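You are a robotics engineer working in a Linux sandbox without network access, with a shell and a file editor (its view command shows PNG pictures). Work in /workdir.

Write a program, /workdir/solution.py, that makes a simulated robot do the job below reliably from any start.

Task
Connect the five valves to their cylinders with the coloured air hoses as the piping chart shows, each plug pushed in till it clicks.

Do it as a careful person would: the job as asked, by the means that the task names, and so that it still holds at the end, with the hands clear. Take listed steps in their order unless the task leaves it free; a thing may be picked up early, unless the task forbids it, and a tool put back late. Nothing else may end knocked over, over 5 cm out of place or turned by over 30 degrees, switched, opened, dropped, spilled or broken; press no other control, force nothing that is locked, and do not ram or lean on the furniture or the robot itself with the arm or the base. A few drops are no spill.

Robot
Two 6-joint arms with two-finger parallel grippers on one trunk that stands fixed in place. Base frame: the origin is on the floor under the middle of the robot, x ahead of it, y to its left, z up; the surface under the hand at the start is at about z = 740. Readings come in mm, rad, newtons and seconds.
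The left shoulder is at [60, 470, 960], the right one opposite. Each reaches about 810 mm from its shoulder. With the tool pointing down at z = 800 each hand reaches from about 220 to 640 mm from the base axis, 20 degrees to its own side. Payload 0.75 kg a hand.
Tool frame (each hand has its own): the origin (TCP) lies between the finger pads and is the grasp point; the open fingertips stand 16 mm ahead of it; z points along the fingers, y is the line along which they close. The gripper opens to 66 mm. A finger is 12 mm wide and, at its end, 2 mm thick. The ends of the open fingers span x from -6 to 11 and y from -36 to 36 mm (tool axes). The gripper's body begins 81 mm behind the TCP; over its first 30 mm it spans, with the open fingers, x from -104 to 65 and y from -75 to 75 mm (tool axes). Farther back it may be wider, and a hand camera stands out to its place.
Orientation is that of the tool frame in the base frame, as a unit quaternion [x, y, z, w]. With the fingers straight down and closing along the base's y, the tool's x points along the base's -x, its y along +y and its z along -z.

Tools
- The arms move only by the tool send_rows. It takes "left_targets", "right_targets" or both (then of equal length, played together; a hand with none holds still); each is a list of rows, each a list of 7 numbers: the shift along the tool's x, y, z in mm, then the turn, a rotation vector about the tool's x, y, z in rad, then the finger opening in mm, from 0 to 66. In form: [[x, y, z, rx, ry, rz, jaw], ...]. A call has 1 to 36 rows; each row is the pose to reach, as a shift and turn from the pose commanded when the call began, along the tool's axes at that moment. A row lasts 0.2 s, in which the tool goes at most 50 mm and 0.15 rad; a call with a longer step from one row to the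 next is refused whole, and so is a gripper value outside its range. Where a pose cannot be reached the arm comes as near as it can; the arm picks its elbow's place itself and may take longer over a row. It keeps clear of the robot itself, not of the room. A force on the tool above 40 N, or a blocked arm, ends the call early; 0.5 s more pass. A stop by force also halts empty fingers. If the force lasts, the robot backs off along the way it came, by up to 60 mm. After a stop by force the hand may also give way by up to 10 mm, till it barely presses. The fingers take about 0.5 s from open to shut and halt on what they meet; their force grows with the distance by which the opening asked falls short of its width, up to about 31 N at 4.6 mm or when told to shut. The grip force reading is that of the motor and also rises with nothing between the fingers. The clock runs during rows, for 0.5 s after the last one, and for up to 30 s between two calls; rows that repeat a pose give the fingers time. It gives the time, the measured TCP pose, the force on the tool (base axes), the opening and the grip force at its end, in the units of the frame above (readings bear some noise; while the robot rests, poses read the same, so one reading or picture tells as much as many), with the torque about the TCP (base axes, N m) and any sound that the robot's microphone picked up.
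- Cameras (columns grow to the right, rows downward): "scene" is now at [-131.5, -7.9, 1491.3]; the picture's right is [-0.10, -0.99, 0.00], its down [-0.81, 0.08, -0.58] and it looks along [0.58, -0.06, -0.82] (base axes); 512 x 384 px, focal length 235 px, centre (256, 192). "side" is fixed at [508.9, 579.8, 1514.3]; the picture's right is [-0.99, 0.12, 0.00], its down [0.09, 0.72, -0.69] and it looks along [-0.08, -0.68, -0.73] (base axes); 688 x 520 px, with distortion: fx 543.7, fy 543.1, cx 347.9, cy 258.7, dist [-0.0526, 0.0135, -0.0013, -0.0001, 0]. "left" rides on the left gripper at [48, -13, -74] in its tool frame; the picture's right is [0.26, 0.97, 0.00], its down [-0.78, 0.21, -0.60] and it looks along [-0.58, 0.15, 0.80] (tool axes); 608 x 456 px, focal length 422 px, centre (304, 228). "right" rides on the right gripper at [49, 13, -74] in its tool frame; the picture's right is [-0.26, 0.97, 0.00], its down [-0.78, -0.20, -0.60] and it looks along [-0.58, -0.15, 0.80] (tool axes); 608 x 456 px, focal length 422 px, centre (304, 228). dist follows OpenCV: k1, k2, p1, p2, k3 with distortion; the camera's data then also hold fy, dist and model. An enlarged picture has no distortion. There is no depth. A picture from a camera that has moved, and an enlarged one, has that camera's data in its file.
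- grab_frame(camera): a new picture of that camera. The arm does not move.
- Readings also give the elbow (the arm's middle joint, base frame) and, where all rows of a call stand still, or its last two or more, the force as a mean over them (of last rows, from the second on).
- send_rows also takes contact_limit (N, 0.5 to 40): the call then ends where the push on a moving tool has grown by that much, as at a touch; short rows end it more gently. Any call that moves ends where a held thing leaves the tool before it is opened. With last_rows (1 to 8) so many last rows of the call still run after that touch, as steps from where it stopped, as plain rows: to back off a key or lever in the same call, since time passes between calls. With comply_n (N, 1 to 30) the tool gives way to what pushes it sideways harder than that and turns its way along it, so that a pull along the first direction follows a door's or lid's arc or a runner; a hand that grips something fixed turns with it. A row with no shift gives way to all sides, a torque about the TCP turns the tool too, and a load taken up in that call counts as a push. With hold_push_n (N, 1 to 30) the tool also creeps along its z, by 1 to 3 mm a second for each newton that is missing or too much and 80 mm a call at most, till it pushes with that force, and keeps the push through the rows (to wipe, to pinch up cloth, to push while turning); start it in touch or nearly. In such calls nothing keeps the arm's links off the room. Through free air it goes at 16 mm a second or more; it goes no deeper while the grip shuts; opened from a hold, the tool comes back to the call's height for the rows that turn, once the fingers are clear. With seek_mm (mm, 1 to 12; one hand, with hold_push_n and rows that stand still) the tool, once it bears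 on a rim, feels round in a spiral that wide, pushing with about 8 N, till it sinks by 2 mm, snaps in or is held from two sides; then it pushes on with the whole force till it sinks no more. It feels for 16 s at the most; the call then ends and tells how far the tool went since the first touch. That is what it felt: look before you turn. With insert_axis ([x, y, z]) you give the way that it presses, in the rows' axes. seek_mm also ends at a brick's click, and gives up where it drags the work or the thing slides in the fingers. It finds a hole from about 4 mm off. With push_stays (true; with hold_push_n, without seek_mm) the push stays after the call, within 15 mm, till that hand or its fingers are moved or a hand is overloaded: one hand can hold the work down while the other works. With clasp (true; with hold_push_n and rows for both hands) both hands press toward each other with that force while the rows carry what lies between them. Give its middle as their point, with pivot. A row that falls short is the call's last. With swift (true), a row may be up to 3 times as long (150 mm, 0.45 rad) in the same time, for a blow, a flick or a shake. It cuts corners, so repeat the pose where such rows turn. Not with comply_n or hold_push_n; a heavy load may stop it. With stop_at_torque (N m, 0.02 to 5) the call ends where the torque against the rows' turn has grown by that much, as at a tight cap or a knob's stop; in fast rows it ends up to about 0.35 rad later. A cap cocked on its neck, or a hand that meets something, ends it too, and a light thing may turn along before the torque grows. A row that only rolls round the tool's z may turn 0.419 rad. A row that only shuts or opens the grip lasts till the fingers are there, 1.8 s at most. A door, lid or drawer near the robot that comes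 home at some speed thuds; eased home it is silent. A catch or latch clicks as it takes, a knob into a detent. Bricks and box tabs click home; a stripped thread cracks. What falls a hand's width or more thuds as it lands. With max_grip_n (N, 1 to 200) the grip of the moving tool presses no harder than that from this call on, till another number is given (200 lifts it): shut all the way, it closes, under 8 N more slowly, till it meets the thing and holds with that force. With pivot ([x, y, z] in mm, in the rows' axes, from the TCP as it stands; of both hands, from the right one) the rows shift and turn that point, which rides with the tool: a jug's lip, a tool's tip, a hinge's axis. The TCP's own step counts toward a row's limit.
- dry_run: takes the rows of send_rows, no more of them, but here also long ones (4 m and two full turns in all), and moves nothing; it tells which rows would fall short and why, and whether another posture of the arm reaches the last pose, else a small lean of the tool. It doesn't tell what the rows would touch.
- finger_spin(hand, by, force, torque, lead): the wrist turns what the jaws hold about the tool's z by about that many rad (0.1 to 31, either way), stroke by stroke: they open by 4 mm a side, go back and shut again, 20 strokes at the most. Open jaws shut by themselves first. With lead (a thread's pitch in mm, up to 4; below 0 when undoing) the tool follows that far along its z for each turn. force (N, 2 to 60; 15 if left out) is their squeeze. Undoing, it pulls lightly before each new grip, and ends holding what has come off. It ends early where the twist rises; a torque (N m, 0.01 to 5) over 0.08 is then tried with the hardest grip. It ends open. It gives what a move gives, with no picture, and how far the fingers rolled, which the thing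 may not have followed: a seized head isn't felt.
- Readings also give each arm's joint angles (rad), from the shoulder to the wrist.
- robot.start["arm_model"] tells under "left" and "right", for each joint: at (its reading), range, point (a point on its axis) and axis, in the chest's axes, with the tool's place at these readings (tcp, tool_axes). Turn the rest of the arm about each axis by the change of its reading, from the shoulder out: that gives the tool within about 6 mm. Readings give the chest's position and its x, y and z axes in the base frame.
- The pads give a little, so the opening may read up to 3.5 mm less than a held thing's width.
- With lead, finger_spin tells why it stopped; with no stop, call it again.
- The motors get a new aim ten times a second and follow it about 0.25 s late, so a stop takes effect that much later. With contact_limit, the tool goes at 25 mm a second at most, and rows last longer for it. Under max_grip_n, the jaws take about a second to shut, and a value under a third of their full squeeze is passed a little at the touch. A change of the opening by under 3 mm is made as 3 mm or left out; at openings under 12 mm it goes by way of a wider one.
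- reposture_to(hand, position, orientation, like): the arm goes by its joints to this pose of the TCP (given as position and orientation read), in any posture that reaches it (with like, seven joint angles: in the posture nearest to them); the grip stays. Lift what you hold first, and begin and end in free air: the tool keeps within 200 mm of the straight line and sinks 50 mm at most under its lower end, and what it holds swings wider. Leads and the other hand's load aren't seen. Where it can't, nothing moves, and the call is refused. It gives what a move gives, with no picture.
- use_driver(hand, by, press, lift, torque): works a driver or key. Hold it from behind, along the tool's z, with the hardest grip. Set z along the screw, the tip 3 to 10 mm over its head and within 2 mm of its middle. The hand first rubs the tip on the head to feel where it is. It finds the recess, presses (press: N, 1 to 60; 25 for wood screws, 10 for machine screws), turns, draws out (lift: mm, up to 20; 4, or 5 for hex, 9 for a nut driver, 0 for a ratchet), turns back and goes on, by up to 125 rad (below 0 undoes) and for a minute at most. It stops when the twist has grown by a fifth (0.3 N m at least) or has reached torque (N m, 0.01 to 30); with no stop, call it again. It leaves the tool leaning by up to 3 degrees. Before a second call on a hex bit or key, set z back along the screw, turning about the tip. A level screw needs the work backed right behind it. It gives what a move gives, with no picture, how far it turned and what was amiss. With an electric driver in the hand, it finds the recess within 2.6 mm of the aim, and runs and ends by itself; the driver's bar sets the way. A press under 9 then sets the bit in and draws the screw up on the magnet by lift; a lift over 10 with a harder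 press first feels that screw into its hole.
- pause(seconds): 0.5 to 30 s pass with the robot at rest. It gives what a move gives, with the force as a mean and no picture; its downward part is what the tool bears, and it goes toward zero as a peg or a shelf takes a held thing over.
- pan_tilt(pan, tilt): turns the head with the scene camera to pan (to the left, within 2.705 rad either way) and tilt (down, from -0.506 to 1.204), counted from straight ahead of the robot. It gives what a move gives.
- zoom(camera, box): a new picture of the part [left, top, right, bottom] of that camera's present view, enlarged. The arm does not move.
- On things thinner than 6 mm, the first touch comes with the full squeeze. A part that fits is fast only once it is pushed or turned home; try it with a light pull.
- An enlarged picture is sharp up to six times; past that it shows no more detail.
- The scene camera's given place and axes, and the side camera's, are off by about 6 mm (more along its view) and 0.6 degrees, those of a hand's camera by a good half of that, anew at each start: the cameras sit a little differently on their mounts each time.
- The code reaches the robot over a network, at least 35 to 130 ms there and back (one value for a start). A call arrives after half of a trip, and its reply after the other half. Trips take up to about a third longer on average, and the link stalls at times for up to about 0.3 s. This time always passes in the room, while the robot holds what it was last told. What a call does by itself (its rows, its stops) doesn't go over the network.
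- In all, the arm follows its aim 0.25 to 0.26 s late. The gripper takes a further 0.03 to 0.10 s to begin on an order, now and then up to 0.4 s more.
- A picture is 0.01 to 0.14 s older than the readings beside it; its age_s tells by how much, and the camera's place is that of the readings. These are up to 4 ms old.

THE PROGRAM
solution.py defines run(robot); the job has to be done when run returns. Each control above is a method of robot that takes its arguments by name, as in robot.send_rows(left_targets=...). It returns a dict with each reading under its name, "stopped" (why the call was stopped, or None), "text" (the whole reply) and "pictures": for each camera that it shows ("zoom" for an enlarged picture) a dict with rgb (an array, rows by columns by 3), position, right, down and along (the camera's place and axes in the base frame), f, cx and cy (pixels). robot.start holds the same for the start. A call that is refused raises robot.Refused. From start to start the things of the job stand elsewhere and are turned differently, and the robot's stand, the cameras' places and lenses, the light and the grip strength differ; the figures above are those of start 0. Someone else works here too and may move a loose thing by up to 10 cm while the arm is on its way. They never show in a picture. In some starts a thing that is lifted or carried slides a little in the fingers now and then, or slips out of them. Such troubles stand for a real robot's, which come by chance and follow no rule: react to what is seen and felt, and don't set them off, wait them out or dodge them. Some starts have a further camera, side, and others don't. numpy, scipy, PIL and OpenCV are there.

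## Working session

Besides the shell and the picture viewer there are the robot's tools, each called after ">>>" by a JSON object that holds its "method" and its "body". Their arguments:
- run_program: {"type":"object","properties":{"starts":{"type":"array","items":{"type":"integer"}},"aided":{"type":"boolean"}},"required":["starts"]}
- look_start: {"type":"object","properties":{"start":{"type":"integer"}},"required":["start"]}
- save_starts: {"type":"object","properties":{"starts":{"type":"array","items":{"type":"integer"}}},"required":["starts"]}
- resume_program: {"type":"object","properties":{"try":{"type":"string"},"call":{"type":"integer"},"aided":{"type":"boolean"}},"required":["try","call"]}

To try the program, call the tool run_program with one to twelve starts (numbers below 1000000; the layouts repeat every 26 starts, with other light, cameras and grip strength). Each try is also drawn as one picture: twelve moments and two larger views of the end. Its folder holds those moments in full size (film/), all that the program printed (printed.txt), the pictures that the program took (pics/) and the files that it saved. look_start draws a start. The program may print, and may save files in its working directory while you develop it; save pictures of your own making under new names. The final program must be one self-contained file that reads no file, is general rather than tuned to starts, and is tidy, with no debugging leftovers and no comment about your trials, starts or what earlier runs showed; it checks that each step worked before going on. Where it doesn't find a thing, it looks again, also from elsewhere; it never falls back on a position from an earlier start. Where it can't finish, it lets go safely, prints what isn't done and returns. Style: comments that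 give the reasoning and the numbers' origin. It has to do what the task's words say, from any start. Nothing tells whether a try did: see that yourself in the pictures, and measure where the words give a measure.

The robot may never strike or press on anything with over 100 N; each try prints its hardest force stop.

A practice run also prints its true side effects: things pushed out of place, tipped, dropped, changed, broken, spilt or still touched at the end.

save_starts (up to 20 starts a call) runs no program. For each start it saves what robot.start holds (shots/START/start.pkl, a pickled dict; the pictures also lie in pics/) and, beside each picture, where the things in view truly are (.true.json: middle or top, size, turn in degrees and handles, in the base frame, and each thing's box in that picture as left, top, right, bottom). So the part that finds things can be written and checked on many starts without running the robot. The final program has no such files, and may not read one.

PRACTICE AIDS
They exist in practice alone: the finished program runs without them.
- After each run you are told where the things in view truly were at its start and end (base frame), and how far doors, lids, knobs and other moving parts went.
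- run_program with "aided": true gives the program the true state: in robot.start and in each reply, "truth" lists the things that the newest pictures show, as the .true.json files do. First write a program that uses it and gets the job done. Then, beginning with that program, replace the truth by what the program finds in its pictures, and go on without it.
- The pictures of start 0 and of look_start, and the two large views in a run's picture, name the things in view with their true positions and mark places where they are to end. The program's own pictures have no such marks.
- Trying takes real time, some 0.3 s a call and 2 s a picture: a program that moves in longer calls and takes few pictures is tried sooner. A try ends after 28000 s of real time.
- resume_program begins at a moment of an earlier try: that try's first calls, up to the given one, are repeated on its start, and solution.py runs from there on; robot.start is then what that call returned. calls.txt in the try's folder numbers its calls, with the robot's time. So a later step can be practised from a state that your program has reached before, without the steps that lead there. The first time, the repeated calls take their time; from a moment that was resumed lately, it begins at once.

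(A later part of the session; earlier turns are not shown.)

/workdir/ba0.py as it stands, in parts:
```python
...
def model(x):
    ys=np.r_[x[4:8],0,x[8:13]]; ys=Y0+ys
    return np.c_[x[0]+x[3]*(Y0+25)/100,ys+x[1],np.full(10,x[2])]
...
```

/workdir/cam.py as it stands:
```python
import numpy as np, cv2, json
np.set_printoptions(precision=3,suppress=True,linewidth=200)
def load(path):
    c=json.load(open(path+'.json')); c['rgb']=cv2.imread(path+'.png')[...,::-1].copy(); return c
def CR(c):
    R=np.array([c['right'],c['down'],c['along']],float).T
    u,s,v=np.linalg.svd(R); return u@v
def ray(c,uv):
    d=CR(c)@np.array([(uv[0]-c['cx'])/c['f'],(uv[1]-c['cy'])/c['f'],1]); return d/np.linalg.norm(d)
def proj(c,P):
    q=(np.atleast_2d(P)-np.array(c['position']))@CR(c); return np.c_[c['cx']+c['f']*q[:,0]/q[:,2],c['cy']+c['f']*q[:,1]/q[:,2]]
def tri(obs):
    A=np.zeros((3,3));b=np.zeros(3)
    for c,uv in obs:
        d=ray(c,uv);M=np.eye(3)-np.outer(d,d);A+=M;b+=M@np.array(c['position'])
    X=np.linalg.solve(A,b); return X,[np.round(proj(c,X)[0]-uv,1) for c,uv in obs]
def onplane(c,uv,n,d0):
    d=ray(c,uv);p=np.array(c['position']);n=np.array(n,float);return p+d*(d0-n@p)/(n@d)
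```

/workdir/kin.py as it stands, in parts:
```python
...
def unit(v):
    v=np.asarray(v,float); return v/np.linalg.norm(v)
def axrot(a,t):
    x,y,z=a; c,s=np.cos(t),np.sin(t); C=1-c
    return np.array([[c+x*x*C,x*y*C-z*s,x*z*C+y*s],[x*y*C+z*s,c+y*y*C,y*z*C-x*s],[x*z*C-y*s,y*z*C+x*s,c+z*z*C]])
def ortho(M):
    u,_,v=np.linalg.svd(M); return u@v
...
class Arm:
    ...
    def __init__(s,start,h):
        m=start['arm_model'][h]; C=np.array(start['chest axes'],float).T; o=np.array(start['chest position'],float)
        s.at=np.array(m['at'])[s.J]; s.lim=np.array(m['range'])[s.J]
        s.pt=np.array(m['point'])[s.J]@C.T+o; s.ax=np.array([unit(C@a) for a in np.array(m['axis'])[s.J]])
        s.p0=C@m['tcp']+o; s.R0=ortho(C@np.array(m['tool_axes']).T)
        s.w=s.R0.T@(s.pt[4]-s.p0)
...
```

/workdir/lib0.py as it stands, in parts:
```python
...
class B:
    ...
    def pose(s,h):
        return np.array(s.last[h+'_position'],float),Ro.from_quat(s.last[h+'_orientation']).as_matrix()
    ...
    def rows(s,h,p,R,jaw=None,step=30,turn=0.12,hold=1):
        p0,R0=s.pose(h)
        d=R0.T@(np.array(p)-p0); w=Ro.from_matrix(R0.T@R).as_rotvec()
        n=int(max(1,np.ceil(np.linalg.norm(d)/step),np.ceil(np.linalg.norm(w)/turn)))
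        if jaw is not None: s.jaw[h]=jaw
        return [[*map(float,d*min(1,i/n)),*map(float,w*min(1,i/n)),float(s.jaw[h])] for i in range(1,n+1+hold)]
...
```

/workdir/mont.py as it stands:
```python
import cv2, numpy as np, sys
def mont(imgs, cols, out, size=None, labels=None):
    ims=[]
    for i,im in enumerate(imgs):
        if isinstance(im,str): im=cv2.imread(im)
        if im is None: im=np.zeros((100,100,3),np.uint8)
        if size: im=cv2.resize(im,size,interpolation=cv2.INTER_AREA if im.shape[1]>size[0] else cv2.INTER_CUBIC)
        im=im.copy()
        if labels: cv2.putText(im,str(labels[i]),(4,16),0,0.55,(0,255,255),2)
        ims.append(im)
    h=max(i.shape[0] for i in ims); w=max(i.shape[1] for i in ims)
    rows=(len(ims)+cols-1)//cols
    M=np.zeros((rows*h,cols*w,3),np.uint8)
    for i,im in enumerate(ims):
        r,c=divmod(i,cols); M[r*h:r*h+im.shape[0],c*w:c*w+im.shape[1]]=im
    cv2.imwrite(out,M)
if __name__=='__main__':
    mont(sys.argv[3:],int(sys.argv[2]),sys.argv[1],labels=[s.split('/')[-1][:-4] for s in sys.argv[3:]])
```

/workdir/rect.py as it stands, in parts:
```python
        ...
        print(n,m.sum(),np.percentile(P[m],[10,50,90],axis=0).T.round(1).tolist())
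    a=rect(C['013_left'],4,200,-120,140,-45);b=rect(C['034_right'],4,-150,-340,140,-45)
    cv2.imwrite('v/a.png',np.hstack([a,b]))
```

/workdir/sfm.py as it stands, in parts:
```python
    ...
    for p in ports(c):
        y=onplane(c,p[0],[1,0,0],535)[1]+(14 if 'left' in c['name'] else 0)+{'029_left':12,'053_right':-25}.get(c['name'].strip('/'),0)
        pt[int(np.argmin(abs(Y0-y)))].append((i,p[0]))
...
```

```bash
cd /workdir
cat > fing.py <<'E'
from cam import *
import pickle
from scipy.spatial.transform import Rotation as Ro
out={'left':[],'right':[]}
ims=[]
for i in range(26):
    s=pickle.load(open(f'shots/{i}/start.pkl','rb'))
    for h in out:
        ims.append((h,s['pictures'][h]['rgb']))
for h in out:
    m=np.mean([ (im.max(2)<50) for k,im in ims if k==h],0)
    cv2.imwrite(f'v/f_{h}.png',(m*255).astype('uint8'))
a=cv2.imread('runs/006_start0/pics/009_left.png');b=cv2.imread('runs/004_start0/pics/010_left.png');c=cv2.imread('runs/007_start0/pics/017_left.png')
g=lambda m:(255*(m/255.)**.55).astype('uint8')
M=np.vstack([np.hstack([cv2.imread('v/f_left.png'),g(b)]),np.hstack([g(a),g(c)])])
cv2.imwrite('v/a.png',M)
E
python3 fing.py
```

```text
(no output)
```

View /workdir/v/a.png

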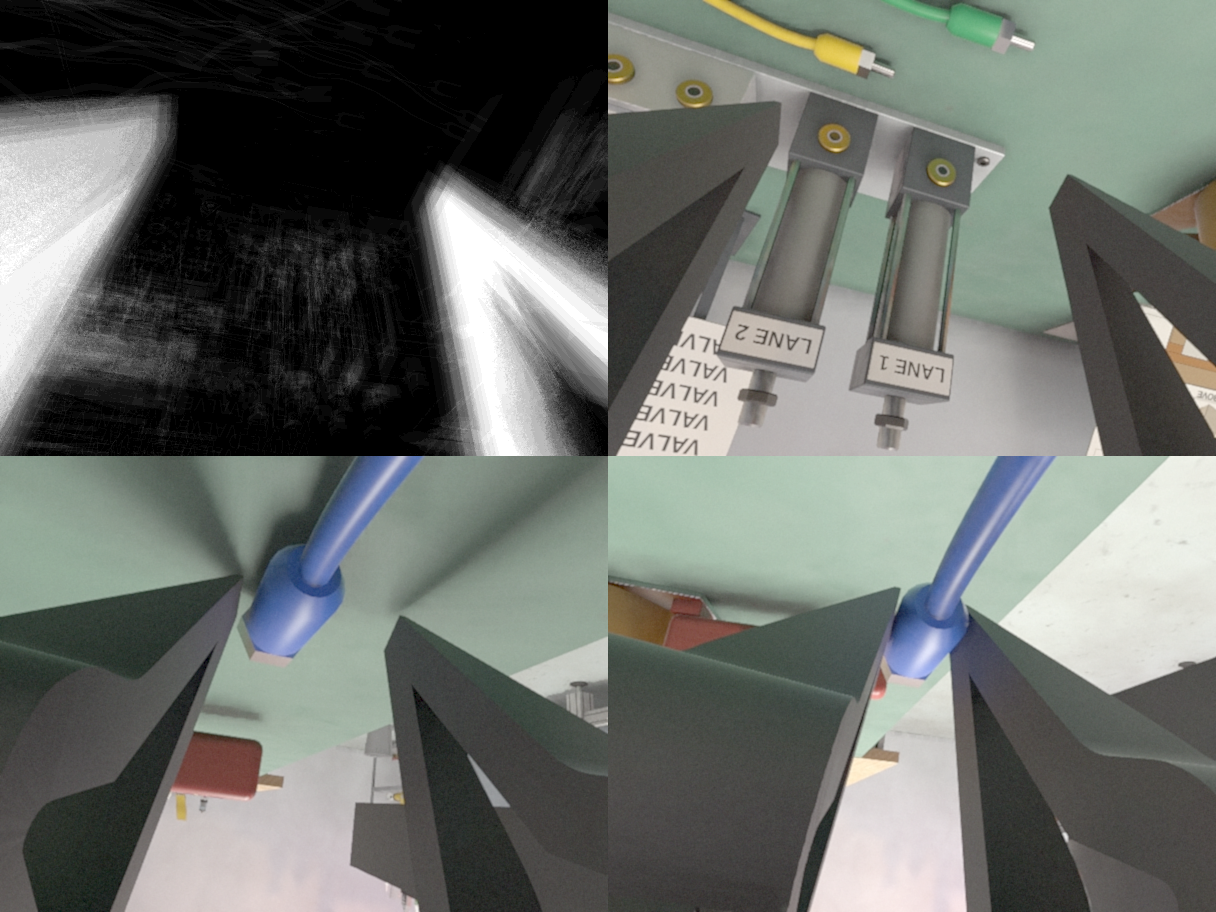

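```bash
cd /workdir; cat > vis.py <<'E'
import cv2
import numpy as np
from scipy.spatial.transform import Rotation as Ro
from kin import *
# ---- VIS
LUM, YEL, GRN, PAPER = range(4)
def rotvec(w):
    t=np.linalg.norm(w)
    return np.eye(3) if t<1e-9 else axrot(np.asarray(w)/t,t)
def frame(R=np.eye(3),p=(0,0,0)):
    T=np.eye(4);T[:3,:3]=R;T[:3,3]=p;return T
def inv(T): return frame(T[:3,:3].T,-T[:3,:3].T@T[:3,3])
def apply(T,P): return np.asarray(P,float)@T[:3,:3].T+T[:3,3]
def nudge(x): return frame(rotvec(x[3:6]),x[:3])
def sample(img,uv):
    m=(np.asarray(uv,np.float32)-.5).reshape(-1,uv.shape[-2] if uv.ndim>2 else 1,2)
    out=cv2.remap(img,m[...,0],m[...,1],cv2.INTER_LINEAR,borderMode=cv2.BORDER_REPLICATE)
    return out.reshape(uv.shape[:-1]+img.shape[2:])
class View:
    def __init__(s,pic):
        s.rgb=np.ascontiguousarray(pic['rgb']);s.f=float(pic['f']);s.c=np.array([pic['cx'],pic['cy']],float)
        s.size=np.array(s.rgb.shape[1::-1])
        s.pose=frame(ortho(np.array([pic['right'],pic['down'],pic['along']],float).T),pic['position'])
        r,g,b=cv2.split(np.log(cv2.GaussianBlur(s.rgb.astype(np.float32),(0,0),.7)+10))
        lum=(r+g+b)/3;yel=(r+g)/2-b
        s.ch=cv2.merge([lum,yel,2*g-r-b,lum+2*(r-b)])
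    def pixels(s,P):
        return s.c+s.f*P[...,:2]/np.maximum(P[...,2:],1.)
    def inside(s,uv,m=3): return np.all((uv>m)&(uv<s.size-m),-1)
    def rays(s,uv): return np.concatenate([(np.asarray(uv,float)-s.c)/s.f,np.ones(np.shape(uv)[:-1]+(1,))],-1)
class Edges:
    """Points on edges; `up` points to the side on which the channel is higher."""
    def __init__(s): s.rows=[]
    def add(s,P,T,up,ch,sd,least,tag=0):
        P=np.atleast_2d(P);n=len(P)
        s.rows.append(np.c_[P,np.broadcast_to(T,(n,3)),np.broadcast_to(up,(n,3)),np.tile([ch,sd,least,tag],(n,1))])
    def line(s,a,b,up,ch,sd,least,step=2.5,tag=0):
        a,b=np.array(a,float),np.array(b,float);n=max(2,int(np.linalg.norm(b-a)/step))
        s.add(a+np.outer((np.arange(n)+.5)/n,b-a),unit(b-a),up,ch,sd,least,tag)
    def table(s): return np.vstack(s.rows)
def place_edges(view,E,T,mask):
    P=apply(T,E[:,:3]);uv=view.pixels(P)
    t=view.pixels(P+.1*E[:,3:6]@T[:3,:3].T)-uv;u=view.pixels(P+.1*E[:,6:9]@T[:3,:3].T)-uv
    n=t[:,::-1]*[1,-1];n/=np.linalg.norm(n,axis=1,keepdims=True)+1e-9
    n*=np.sign((n*u).sum(1))[:,None]
    ok=(P[:,2]>25)&view.inside(uv,4)
    if mask is not None: ok&=sample(mask,uv)==0
    return E[ok],uv[ok],n[ok],view.f/P[ok,2]
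def find_edges(view,E,uv,n,reach):
    r=int(np.ceil(2*reach))+6;t=np.arange(-r,r+1)*.5
    side=n[:,::-1]*[1,-1];rows=np.arange(len(E))
    prof=sum(sample(view.ch,uv[:,None]+k*side[:,None]+t[:,None]*n[:,None])[rows,:,E[:,9].astype(int)] for k in(-1,0,1))/3
    step=(prof[:,7:-1]+prof[:,6:-2]+prof[:,5:-3]-prof[:,3:-5]-prof[:,2:-6]-prof[:,1:-7])/3;t=t[4:-4]
    peak=(step[:,1:-1]>=step[:,:-2])&(step[:,1:-1]>step[:,2:])&(step[:,1:-1]>E[:,11:12])
    score=peak*np.minimum(step[:,1:-1]/E[:,11:12],4)*np.exp(-(t[1:-1]/(reach+.5))**2)+peak*1e-3*step[:,1:-1]
    k=score.argmax(1)+1;a,b,c=step[rows,k-1],step[rows,k],step[rows,k+1]
    return t[k]+.25*(a-c)/np.minimum(a-2*b+c,-1e-6),score.max(1)>0
def fit_edges(view,edges,pose,sigma,reaches,mask=None,x=None,keep=None):
    sigma=np.asarray(sigma,float);x=np.zeros(len(sigma)) if x is None else np.array(x,float)
    H=np.diag(sigma**-2.);good=np.zeros(0,bool);E=np.zeros((0,13))
    for reach in reaches:
        T=pose(x);E,uv,n,scale=place_edges(view,edges(inv(T)[:3,3]),T,mask)
        if len(E)<6: good=np.zeros(len(E),bool);break
        d,found=find_edges(view,E,uv,n,reach);goal=((uv+d[:,None]*n)*n).sum(1)
        sd=np.hypot(E[:,10]*scale,.25)
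        off=lambda y:(view.pixels(apply(pose(y),E[:,:3]))*n).sum(1)-goal
        r=off(x);J=np.array([(off(x+e)-r)/e.sum() for e in np.diag(sigma*1e-3)]).T
        dx=np.zeros(len(x))
        for wide in (reach/2,reach/4,reach/8,reach/8):
            e=r+J@dx;tol=np.maximum(1.5*sd,wide)
            w=found/(1+(e/tol)**2)**2/np.maximum(sd,wide/2)**2/4
            H=J.T@(w[:,None]*J)+np.diag(sigma**-2.)
            dx=-np.linalg.solve(H,J.T@(w*r)+x/sigma**2)
        x=x+dx;good=found&(abs(r+J@dx)<2.5*sd)
        if keep is not None: keep[:]=[E,uv,n,d,good]
    return x,np.linalg.inv(H),E,good
def coarse_shift(view,E,T,mask,reach,rolls=(0,)):
    """Shift and roll of the picture that best lays the edges on it; returned as a camera turn."""
    E,uv,n,_=place_edges(view,E,T,mask)
    if len(E)<6: return np.eye(4)
    sm=cv2.GaussianBlur(view.ch,(0,0),1.5);gy,gx=np.gradient(sm,axis=(0,1))
    if mask is not None: gx,gy=gx*(mask==0)[...,None],gy*(mask==0)[...,None]
    pad=reach+40;G=[[np.pad(g[...,c],pad) for g in(gx,gy)] for c in range(4)]
    best=(-1e9,)
    for roll in rolls:
        r=axrot([0,0,1],roll)[:2,:2];at=((uv-view.c)@r.T+view.c).astype(int)+pad;S=0
        for (u,v),m,e in zip(at,n@r.T,E):
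            box=np.s_[v-reach:v+reach+1:2,u-reach:u+reach+1:2];gx,gy=G[int(e[9])]
            along=m[0]*gx[box]+m[1]*gy[box]-abs(m[1]*gx[box]-m[0]*gy[box])
            S=S+np.clip(along*4/e[11],0,1.5)/(e[10]+.2)
        v,u=np.unravel_index(S.argmax(),S.shape)
        best=max(best,(S.max(),2*u-reach,2*v-reach,roll))
    _,du,dv,roll=best
    mid=view.rays(uv.mean(0));k=view.f*(mid@mid)**.75
    return frame(rotvec([-dv/k,du/k,0])@axrot([0,0,1],roll))
PORT_Y=np.array([232.2,166.2,84.6,42.3,0,-42.3,-84.6,-166.2,-232.2,-298.2])
M=dict(ring=9.3,lip=4.4,bore=3.4,face=4.,label_x=8.,label_w=12.,label_z0=23.,label_z1=47.,block=22.5,top=20.,foot=-30.,plate_x=1.,bench=-38.,tag_w=21.,tag_z0=113.5,tag_z1=132.5,lift=-25.,valve_w=16.,valve_z=50.,rear=3.5,rear_r=9.3)
def manifold_edges(eye,M=M,PORT_Y=PORT_Y):
    E=Edges();X,Y,Z=np.eye(3)
    a=np.arange(24)*np.pi/12;out=np.c_[0*a,np.cos(a),np.sin(a)];tan=np.cross(X,out)
    for i,y in enumerate(PORT_Y):
        c=y*Y;wall=out@unit(eye-c)
        E.add(c+M['ring']*out[wall<0],tan[wall<0],-out[wall<0],YEL,.15,.12,i+1)
        E.add(c+M['rear']*X+M['rear_r']*out[wall>.1],tan[wall>.1],-out[wall>.1],YEL,.3,.12,i+1)
        E.add(c+M['lip']*out,tan,out,YEL,.12,.12,i+1)
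        E.add(c+M['bore']*out,tan,out,LUM,.12,.12,i+1)
        def plate(x,w,z0,z1,ch,sd,least):
            for k in(-1,1): E.line((x,y+k*w,z0+1),(x,y+k*w,z1-1),-k*Y,ch,sd,least)
            for k,z in((-1,z0),(1,z1)): E.line((x,y-w+1,z),(x,y+w-1,z),-k*Z,ch,sd,least)
        if 2<=i<=6: plate(M['label_x'],M['label_w'],M['label_z0'],M['label_z1'],PAPER,.15,.1)
        else:
            dz=M['lift']*(i==9)
            plate(M['face'],M['tag_w'],M['tag_z0']+dz,M['tag_z1']+dz,LUM,.25,.2)
            for k in(-1,1):
                if k*(eye[1]-y)<M['block']-2: E.line((M['face'],y+k*M['block'],M['foot']+2),(M['face'],y+k*M['block'],M['top']-4),k*Y,LUM,.4,.1,4)
            E.line((M['face'],y-20,M['foot']),(M['face'],y+20,M['foot']),-Z,LUM,.4,.15,4)
    E.line((M['plate_x'],-335,M['bench']),(M['plate_x'],270,M['bench']),-Z,GRN,.4,.06,4)
    return E.table()
# ---- END
def draw(view,keep,k=1):
    E,uv,n,d,good=keep;im=(255*(view.rgb[...,::-1]/255.)**.7).astype('uint8');im=cv2.resize(im,None,fx=k,fy=k,interpolation=cv2.INTER_CUBIC)
    for p,g in zip(uv,good): cv2.circle(im,tuple(int(v*16) for v in p*k-.5),int(16*.7),(255,255,0) if g else (0,0,255),-1,cv2.LINE_AA,4)
    return im
E
cat > mfit.py <<'E'
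from vis import *
import vis,pickle
from mont import mont
from scipy.optimize import least_squares
np.set_printoptions(precision=2,suppress=True,linewidth=200)
C,X=pickle.load(open('sfm.pkl','rb'));O=frame(p=[541.6,-27.4,778.5])
V=[];T=[];N=[]
for c in C:
    n=c['name'].strip('/')
    if n[:3] in('010','017','007','000'): continue
    v=View(c);V.append(v);T.append(inv(v.pose)@O);N.append(n)
def fmask(v):
    m=(cv2.GaussianBlur(v.rgb,(0,0),1.5).max(2)<42).astype('uint8');m=cv2.morphologyEx(m,cv2.MORPH_OPEN,np.ones((15,15)));return cv2.dilate(m,np.ones((7,7)))*255
names=list(M);x=np.array([M[k] for k in names]+list(PORT_Y[[0,1,2,7,8,9]]))
def unpack(x):
    y=x[len(names):];return dict(zip(names,x)),np.array([y[0],y[1],y[2],y[2]/2,0,-y[2]/2,-y[2],y[3],y[4],y[5]])
for it in range(4):
    m,py=unpack(x);obs=[];ims=[]
    for i,v in enumerate(V):
        keep=[];T0=T[i];mask=fmask(v)
        e,_,_,good=fit_edges(v,lambda eye:manifold_edges(eye,m,py),lambda e:T0@nudge(e),[3,3,3,.02,.02,.02],[5,3] if it==0 else [3,2],mask,keep=keep)
        T[i]=T0@nudge(e);eye=inv(T[i])[:3,3];E=manifold_edges(eye,m,py);E[:,12]=np.arange(len(E))
        E,uv,n,sc=place_edges(v,E,T[i],mask);d,f=find_edges(v,E,uv,n,3)
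        obs.append((eye,E[f,12].astype(int),n[f],((uv+d[:,None]*n)*n).sum(1)[f],np.hypot(E[f,10]*sc[f],.25),len(manifold_edges(eye,m,py))));ims.append(draw(v,keep,1))
    # linear in the model numbers
    base=[manifold_edges(o[0],m,py)[:,:3] for o in obs];D=[]
    for o,b in zip(obs,base):
        dd=[]
        for k in range(len(x)):
            y=x.copy();y[k]+=1e-4;e=manifold_edges(o[0],*unpack(y))[:,:3]
            if len(e)!=len(b): y[k]-=2e-4;e=2*b-manifold_edges(o[0],*unpack(y))[:,:3]
            dd.append((e-b)[o[1]]/1e-4 if len(e)==len(b) else 0*b[o[1]])
        D.append(np.array(dd))
    def res(z):
        r=[z[:len(x)]/3,[(x[-4]+z[len(x)-4]-84.6)*100]]
        for i,(o,b,dd,v) in enumerate(zip(obs,base,D,V)):
            P=b[o[1]]+np.tensordot(z[:len(x)],dd,1)
            r.append(((v.pixels(apply(T[i]@nudge(z[len(x)+6*i:][:6]*[1,1,1,.01,.01,.01]),P))*o[2]).sum(1)-o[3])/o[4])
        return np.concatenate(r)
    z=least_squares(res,np.zeros(len(x)+6*len(V)),loss='cauchy',max_nfev=15).x
    x=x+z[:len(x)]+1e-3;T=[T[i]@nudge(z[len(x)+6*i:][:6]*[1,1,1,.01,.01,.01]) for i in range(len(V))]
    print({k:round(float(v),2) for k,v in unpack(x)[0].items()},unpack(x)[1],np.median(abs(res(z))))
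mont([ims[N.index(k)][::-1,::-1] for k in('013_left','020_left','034_right','041_right','046_right','029_left')],3,'v/a.png')
E
time python3 mfit.py
```

```text
{'ring': 8.57, 'lip': 4.79, 'bore': 2.93, 'face': 4.66, 'label_x': 8.1, 'label_w': 12.22, 'label_z0': 22.95, 'label_z1': 47.45, 'block': 22.8, 'top': 20.0, 'foot': -31.77, 'plate_x': 2.17, 'bench': -38.33, 'tag_w': 21.78, 'tag_z0': 113.86, 'tag_z1': 132.75, 'lift': -25.13, 'valve_w': 16.0, 'valve_z': 50.0, 'rear': 3.87, 'rear_r': 9.43} [ 233.35  166.31   84.6    42.3     0.    -42.3   -84.6  -166.3  -231.9  -297.58] 1.2596824161138573
{'ring': 8.53, 'lip': 4.8, 'bore': 2.94, 'face': 4.95, 'label_x': 8.06, 'label_w': 12.23, 'label_z0': 22.96, 'label_z1': 47.45, 'block': 22.8, 'top': 19.75, 'foot': -31.79, 'plate_x': 3.65, 'bench': -39.24, 'tag_w': 21.79, 'tag_z0': 113.36, 'tag_z1': 132.2, 'lift': -25.21, 'valve_w': 16.0, 'valve_z': 50.0, 'rear': 3.77, 'rear_r': 9.46} [ 232.3   166.08   84.6    42.3     0.    -42.3   -84.6  -166.2  -231.61 -297.  ] 0.5444381865079739
{'ring': 8.53, 'lip': 4.8, 'bore': 2.94, 'face': 4.94, 'label_x': 8.05, 'label_w': 12.23, 'label_z0': 22.97, 'label_z1': 47.45, 'block': 22.8, 'top': 19.76, 'foot': -31.79, 'plate_x': 3.65, 'bench': -39.24, 'tag_w': 21.79, 'tag_z0': 113.37, 'tag_z1': 132.2, 'lift': -25.21, 'valve_w': 16.0, 'valve_z': 50.0, 'rear': 3.77, 'rear_r': 9.46} [ 233.1   166.09   84.6    42.3     0.    -42.3   -84.6  -166.2  -231.62 -297.  ] 0.3696505546763106
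{'ring': 8.53, 'lip': 4.8, 'bore': 2.94, 'face': 4.94, 'label_x': 8.05, 'label_w': 12.23, 'label_z0': 22.96, 'label_z1': 47.45, 'block': 22.8, 'top': 19.76, 'foot': -31.78, 'plate_x': 3.65, 'bench': -39.25, 'tag_w': 21.79, 'tag_z0': 113.37, 'tag_z1': 132.2, 'lift': -25.22, 'valve_w': 16.0, 'valve_z': 50.0, 'rear': 3.78, 'rear_r': 9.46} [ 232.75  166.09   84.6    42.3     0.    -42.3   -84.6  -166.21 -231.62 -297.  ] 0.3696144134976825
real	0m29.107s
user	0m36.920s
sys	0m0.784s
```

```bash
cd /workdir && ls && cat kin.py && cat lib0.py && cat mk.sh && cat last.py mont.py
```

```text
ba0.py
ba0h.py
cam.py
e1.py
fing.py
fr0.py
fr1.py
fr2.py
kin.py
last.py
lib0.py
mfit.py
mk.sh
mont.py
pd0.py
pics
rect.py
runs
sfm.pkl
sfm.py
shots
solution.py
start0
v
views0.pkl
vis.py
import numpy as np
from scipy.spatial.transform import Rotation as Ro
def unit(v):
    v=np.asarray(v,float); return v/np.linalg.norm(v)
def axrot(a,t):
    x,y,z=a; c,s=np.cos(t),np.sin(t); C=1-c
    return np.array([[c+x*x*C,x*y*C-z*s,x*z*C+y*s],[x*y*C+z*s,c+y*y*C,y*z*C-x*s],[x*z*C-y*s,y*z*C+x*s,c+z*z*C]])
def ortho(M):
    u,_,v=np.linalg.svd(M); return u@v
def wrap(a): return (a+np.pi)%(2*np.pi)-np.pi
def turn_between(a,u,v):
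    return np.arctan2(a@np.cross(u,v),u@v-(a@u)*(a@v))
class Arm:
    J=[0,1,3,4,5,6]
    def __init__(s,start,h):
        m=start['arm_model'][h]; C=np.array(start['chest axes'],float).T; o=np.array(start['chest position'],float)
        s.at=np.array(m['at'])[s.J]; s.lim=np.array(m['range'])[s.J]
        s.pt=np.array(m['point'])[s.J]@C.T+o; s.ax=np.array([unit(C@a) for a in np.array(m['axis'])[s.J]])
        s.p0=C@m['tcp']+o; s.R0=ortho(C@np.array(m['tool_axes']).T)
        s.w=s.R0.T@(s.pt[4]-s.p0)
    def chain(s,q):
        R=np.eye(3); t=np.zeros(3); out=[]
        for a,c,d in zip(s.ax,s.pt,q-s.at):
            out.append((R@c+t,R@a))
            r=axrot(a,d); t=t+R@(c-r@c); R=R@r
        return R@s.p0+t,R@s.R0,out
    def fk(s,q): return s.chain(q)[:2]
    def ik(s,p,R,flip=False):
        S,E,W0=s.pt[1],s.pt[2],s.pt[4]; W=p+R@s.w; a=s.ax
        d1=turn_between(a[0],W0-S,W-S)
        l1,l2,d=np.linalg.norm(E-S),np.linalg.norm(W0-E),np.linalg.norm(W-S)
        c=(d*d-l1*l1-l2*l2)/(2*l1*l2)
        if abs(c)>1: return None
        b0=turn_between(a[2],E-S,W0-E); d3=np.sign(b0)*np.arccos(c)-b0
        R1=axrot(a[0],d1); R3=axrot(a[2],d3)
        d2=turn_between(a[1],E+R3@(W0-E)-S,R1.T@(W-S))
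        M=(R1@axrot(a[1],d2)@R3).T@R@s.R0.T
        g=M@a[5]
        b0=turn_between(a[4],a[3],a[5]); ang=np.arccos(np.clip(a[3]@g,-1,1))
        best=None
        for d5 in (ang-b0,-ang-b0):
            d5=wrap(s.at[4]+d5)-s.at[4]
            if (s.at[4]+d5>0)!=flip: best=d5
        if best is None: return None
        R5=axrot(a[4],best); d4=turn_between(a[3],R5@a[5],g)
        N=(axrot(a[3],d4)@R5).T@M
        d6=turn_between(a[5],a[4],N@a[4])
        return wrap(s.at+[d1,d2,d3,d4,best,d6])
    def margin(s,q):
        if q is None: return -9
        return min((q-s.lim[:,0]).min(),(s.lim[:,1]-q).min())
import numpy as np, cv2, pickle, time
from scipy.spatial.transform import Rotation as Ro
np.set_printoptions(precision=3,suppress=True,linewidth=200)
def rot(ax,deg): return Ro.from_euler(ax,deg,degrees=True).as_matrix()
DOWN=np.diag([-1.,1,-1])
def ori(yaw,tilt,roll=0):
    # tilt>0: fingers lean forward (toward the yaw direction)
    return rot('z',yaw)@rot('y',-tilt)@DOWN@rot('z',roll)
class B:
    def __init__(s,robot):
        s.r=robot; s.last=robot.start; s.jaw={h:robot.start[h+'_finger_gap'] for h in('left','right')}
        s.log=[]
    def pose(s,h):
        return np.array(s.last[h+'_position'],float),Ro.from_quat(s.last[h+'_orientation']).as_matrix()
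    def call(s,name,**k):
        t=time.time()
        r=getattr(s.r,name)(**k)
        if 'left_position' in r: s.last=r
        s.log.append((name,k,r))
        print(f'#{len(s.log)} {name} real {time.time()-t:.1f}s t={r.get("time_s")} pics={list(r.get("pictures",{}))} stop={r.get("stopped")}')
        return r
    def rows(s,h,p,R,jaw=None,step=30,turn=0.12,hold=1):
        p0,R0=s.pose(h)
        d=R0.T@(np.array(p)-p0); w=Ro.from_matrix(R0.T@R).as_rotvec()
        n=int(max(1,np.ceil(np.linalg.norm(d)/step),np.ceil(np.linalg.norm(w)/turn)))
        if jaw is not None: s.jaw[h]=jaw
        return [[*map(float,d*min(1,i/n)),*map(float,w*min(1,i/n)),float(s.jaw[h])] for i in range(1,n+1+hold)]
    def go(s,h,p,R,jaw=None,step=30,turn=0.12,hold=1,**k):
        r=s.call('send_rows',**{h+'_targets':s.rows(h,p,R,jaw,step,turn,hold)},**k)
        p1,R1=s.pose(h)
        print('   ',h,'at',p1,'err',p1-p,'ang',np.degrees(Ro.from_matrix(R1@R.T).as_rotvec()).round(1),'F',r[h+'_wrist_force'],'gap',r[h+'_finger_gap'],r[h+'_gripper_force'],'q',r[h+'_joint angles'])
        return r
    def save(s): pickle.dump(s.log,open('log.pkl','wb'))
def tplugs(r,col):
    return [t for t in r['truth'] if t['name']==col+' hose plug']
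def show(b,col):
    print('    truth',[(t['centre'],t['yaw'],t['tilt']) for t in tplugs(b.last,col)])
#!/bin/bash
cat kin.py lib0.py "$@" > solution.py
import sys,glob,cv2
from mont import mont
d=sorted(glob.glob('runs/*'))[-1] if len(sys.argv)<4 else sys.argv[3]
f=[x for x in sorted(glob.glob(d+'/pics/*.png')) if '/000_' not in x]
f=f[-int(sys.argv[1]):]
cols=int(sys.argv[2]);w=min(608,1824//cols)
def ld(x):
    im=cv2.imread(x)
    return im[::-1,::-1] if ('left' in x or 'right' in x) else im
mont([ld(x) for x in f],cols,'v/a.png',size=(w,w*3//4),labels=[x.split('/')[-1][:-4] for x in f]);print(d)
import cv2, numpy as np, sys
def mont(imgs, cols, out, size=None, labels=None):
    ims=[]
    for i,im in enumerate(imgs):
        if isinstance(im,str): im=cv2.imread(im)
        if im is None: im=np.zeros((100,100,3),np.uint8)
        if size: im=cv2.resize(im,size,interpolation=cv2.INTER_AREA if im.shape[1]>size[0] else cv2.INTER_CUBIC)
        im=im.copy()
        if labels: cv2.putText(im,str(labels[i]),(4,16),0,0.55,(0,255,255),2)
        ims.append(im)
    h=max(i.shape[0] for i in ims); w=max(i.shape[1] for i in ims)
    rows=(len(ims)+cols-1)//cols
    M=np.zeros((rows*h,cols*w,3),np.uint8)
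    for i,im in enumerate(ims):
        r,c=divmod(i,cols); M[r*h:r*h+im.shape[0],c*w:c*w+im.shape[1]]=im
    cv2.imwrite(out,M)
if __name__=='__main__':
    mont(sys.argv[3:],int(sys.argv[2]),sys.argv[1],labels=[s.split('/')[-1][:-4] for s in sys.argv[3:]])
```

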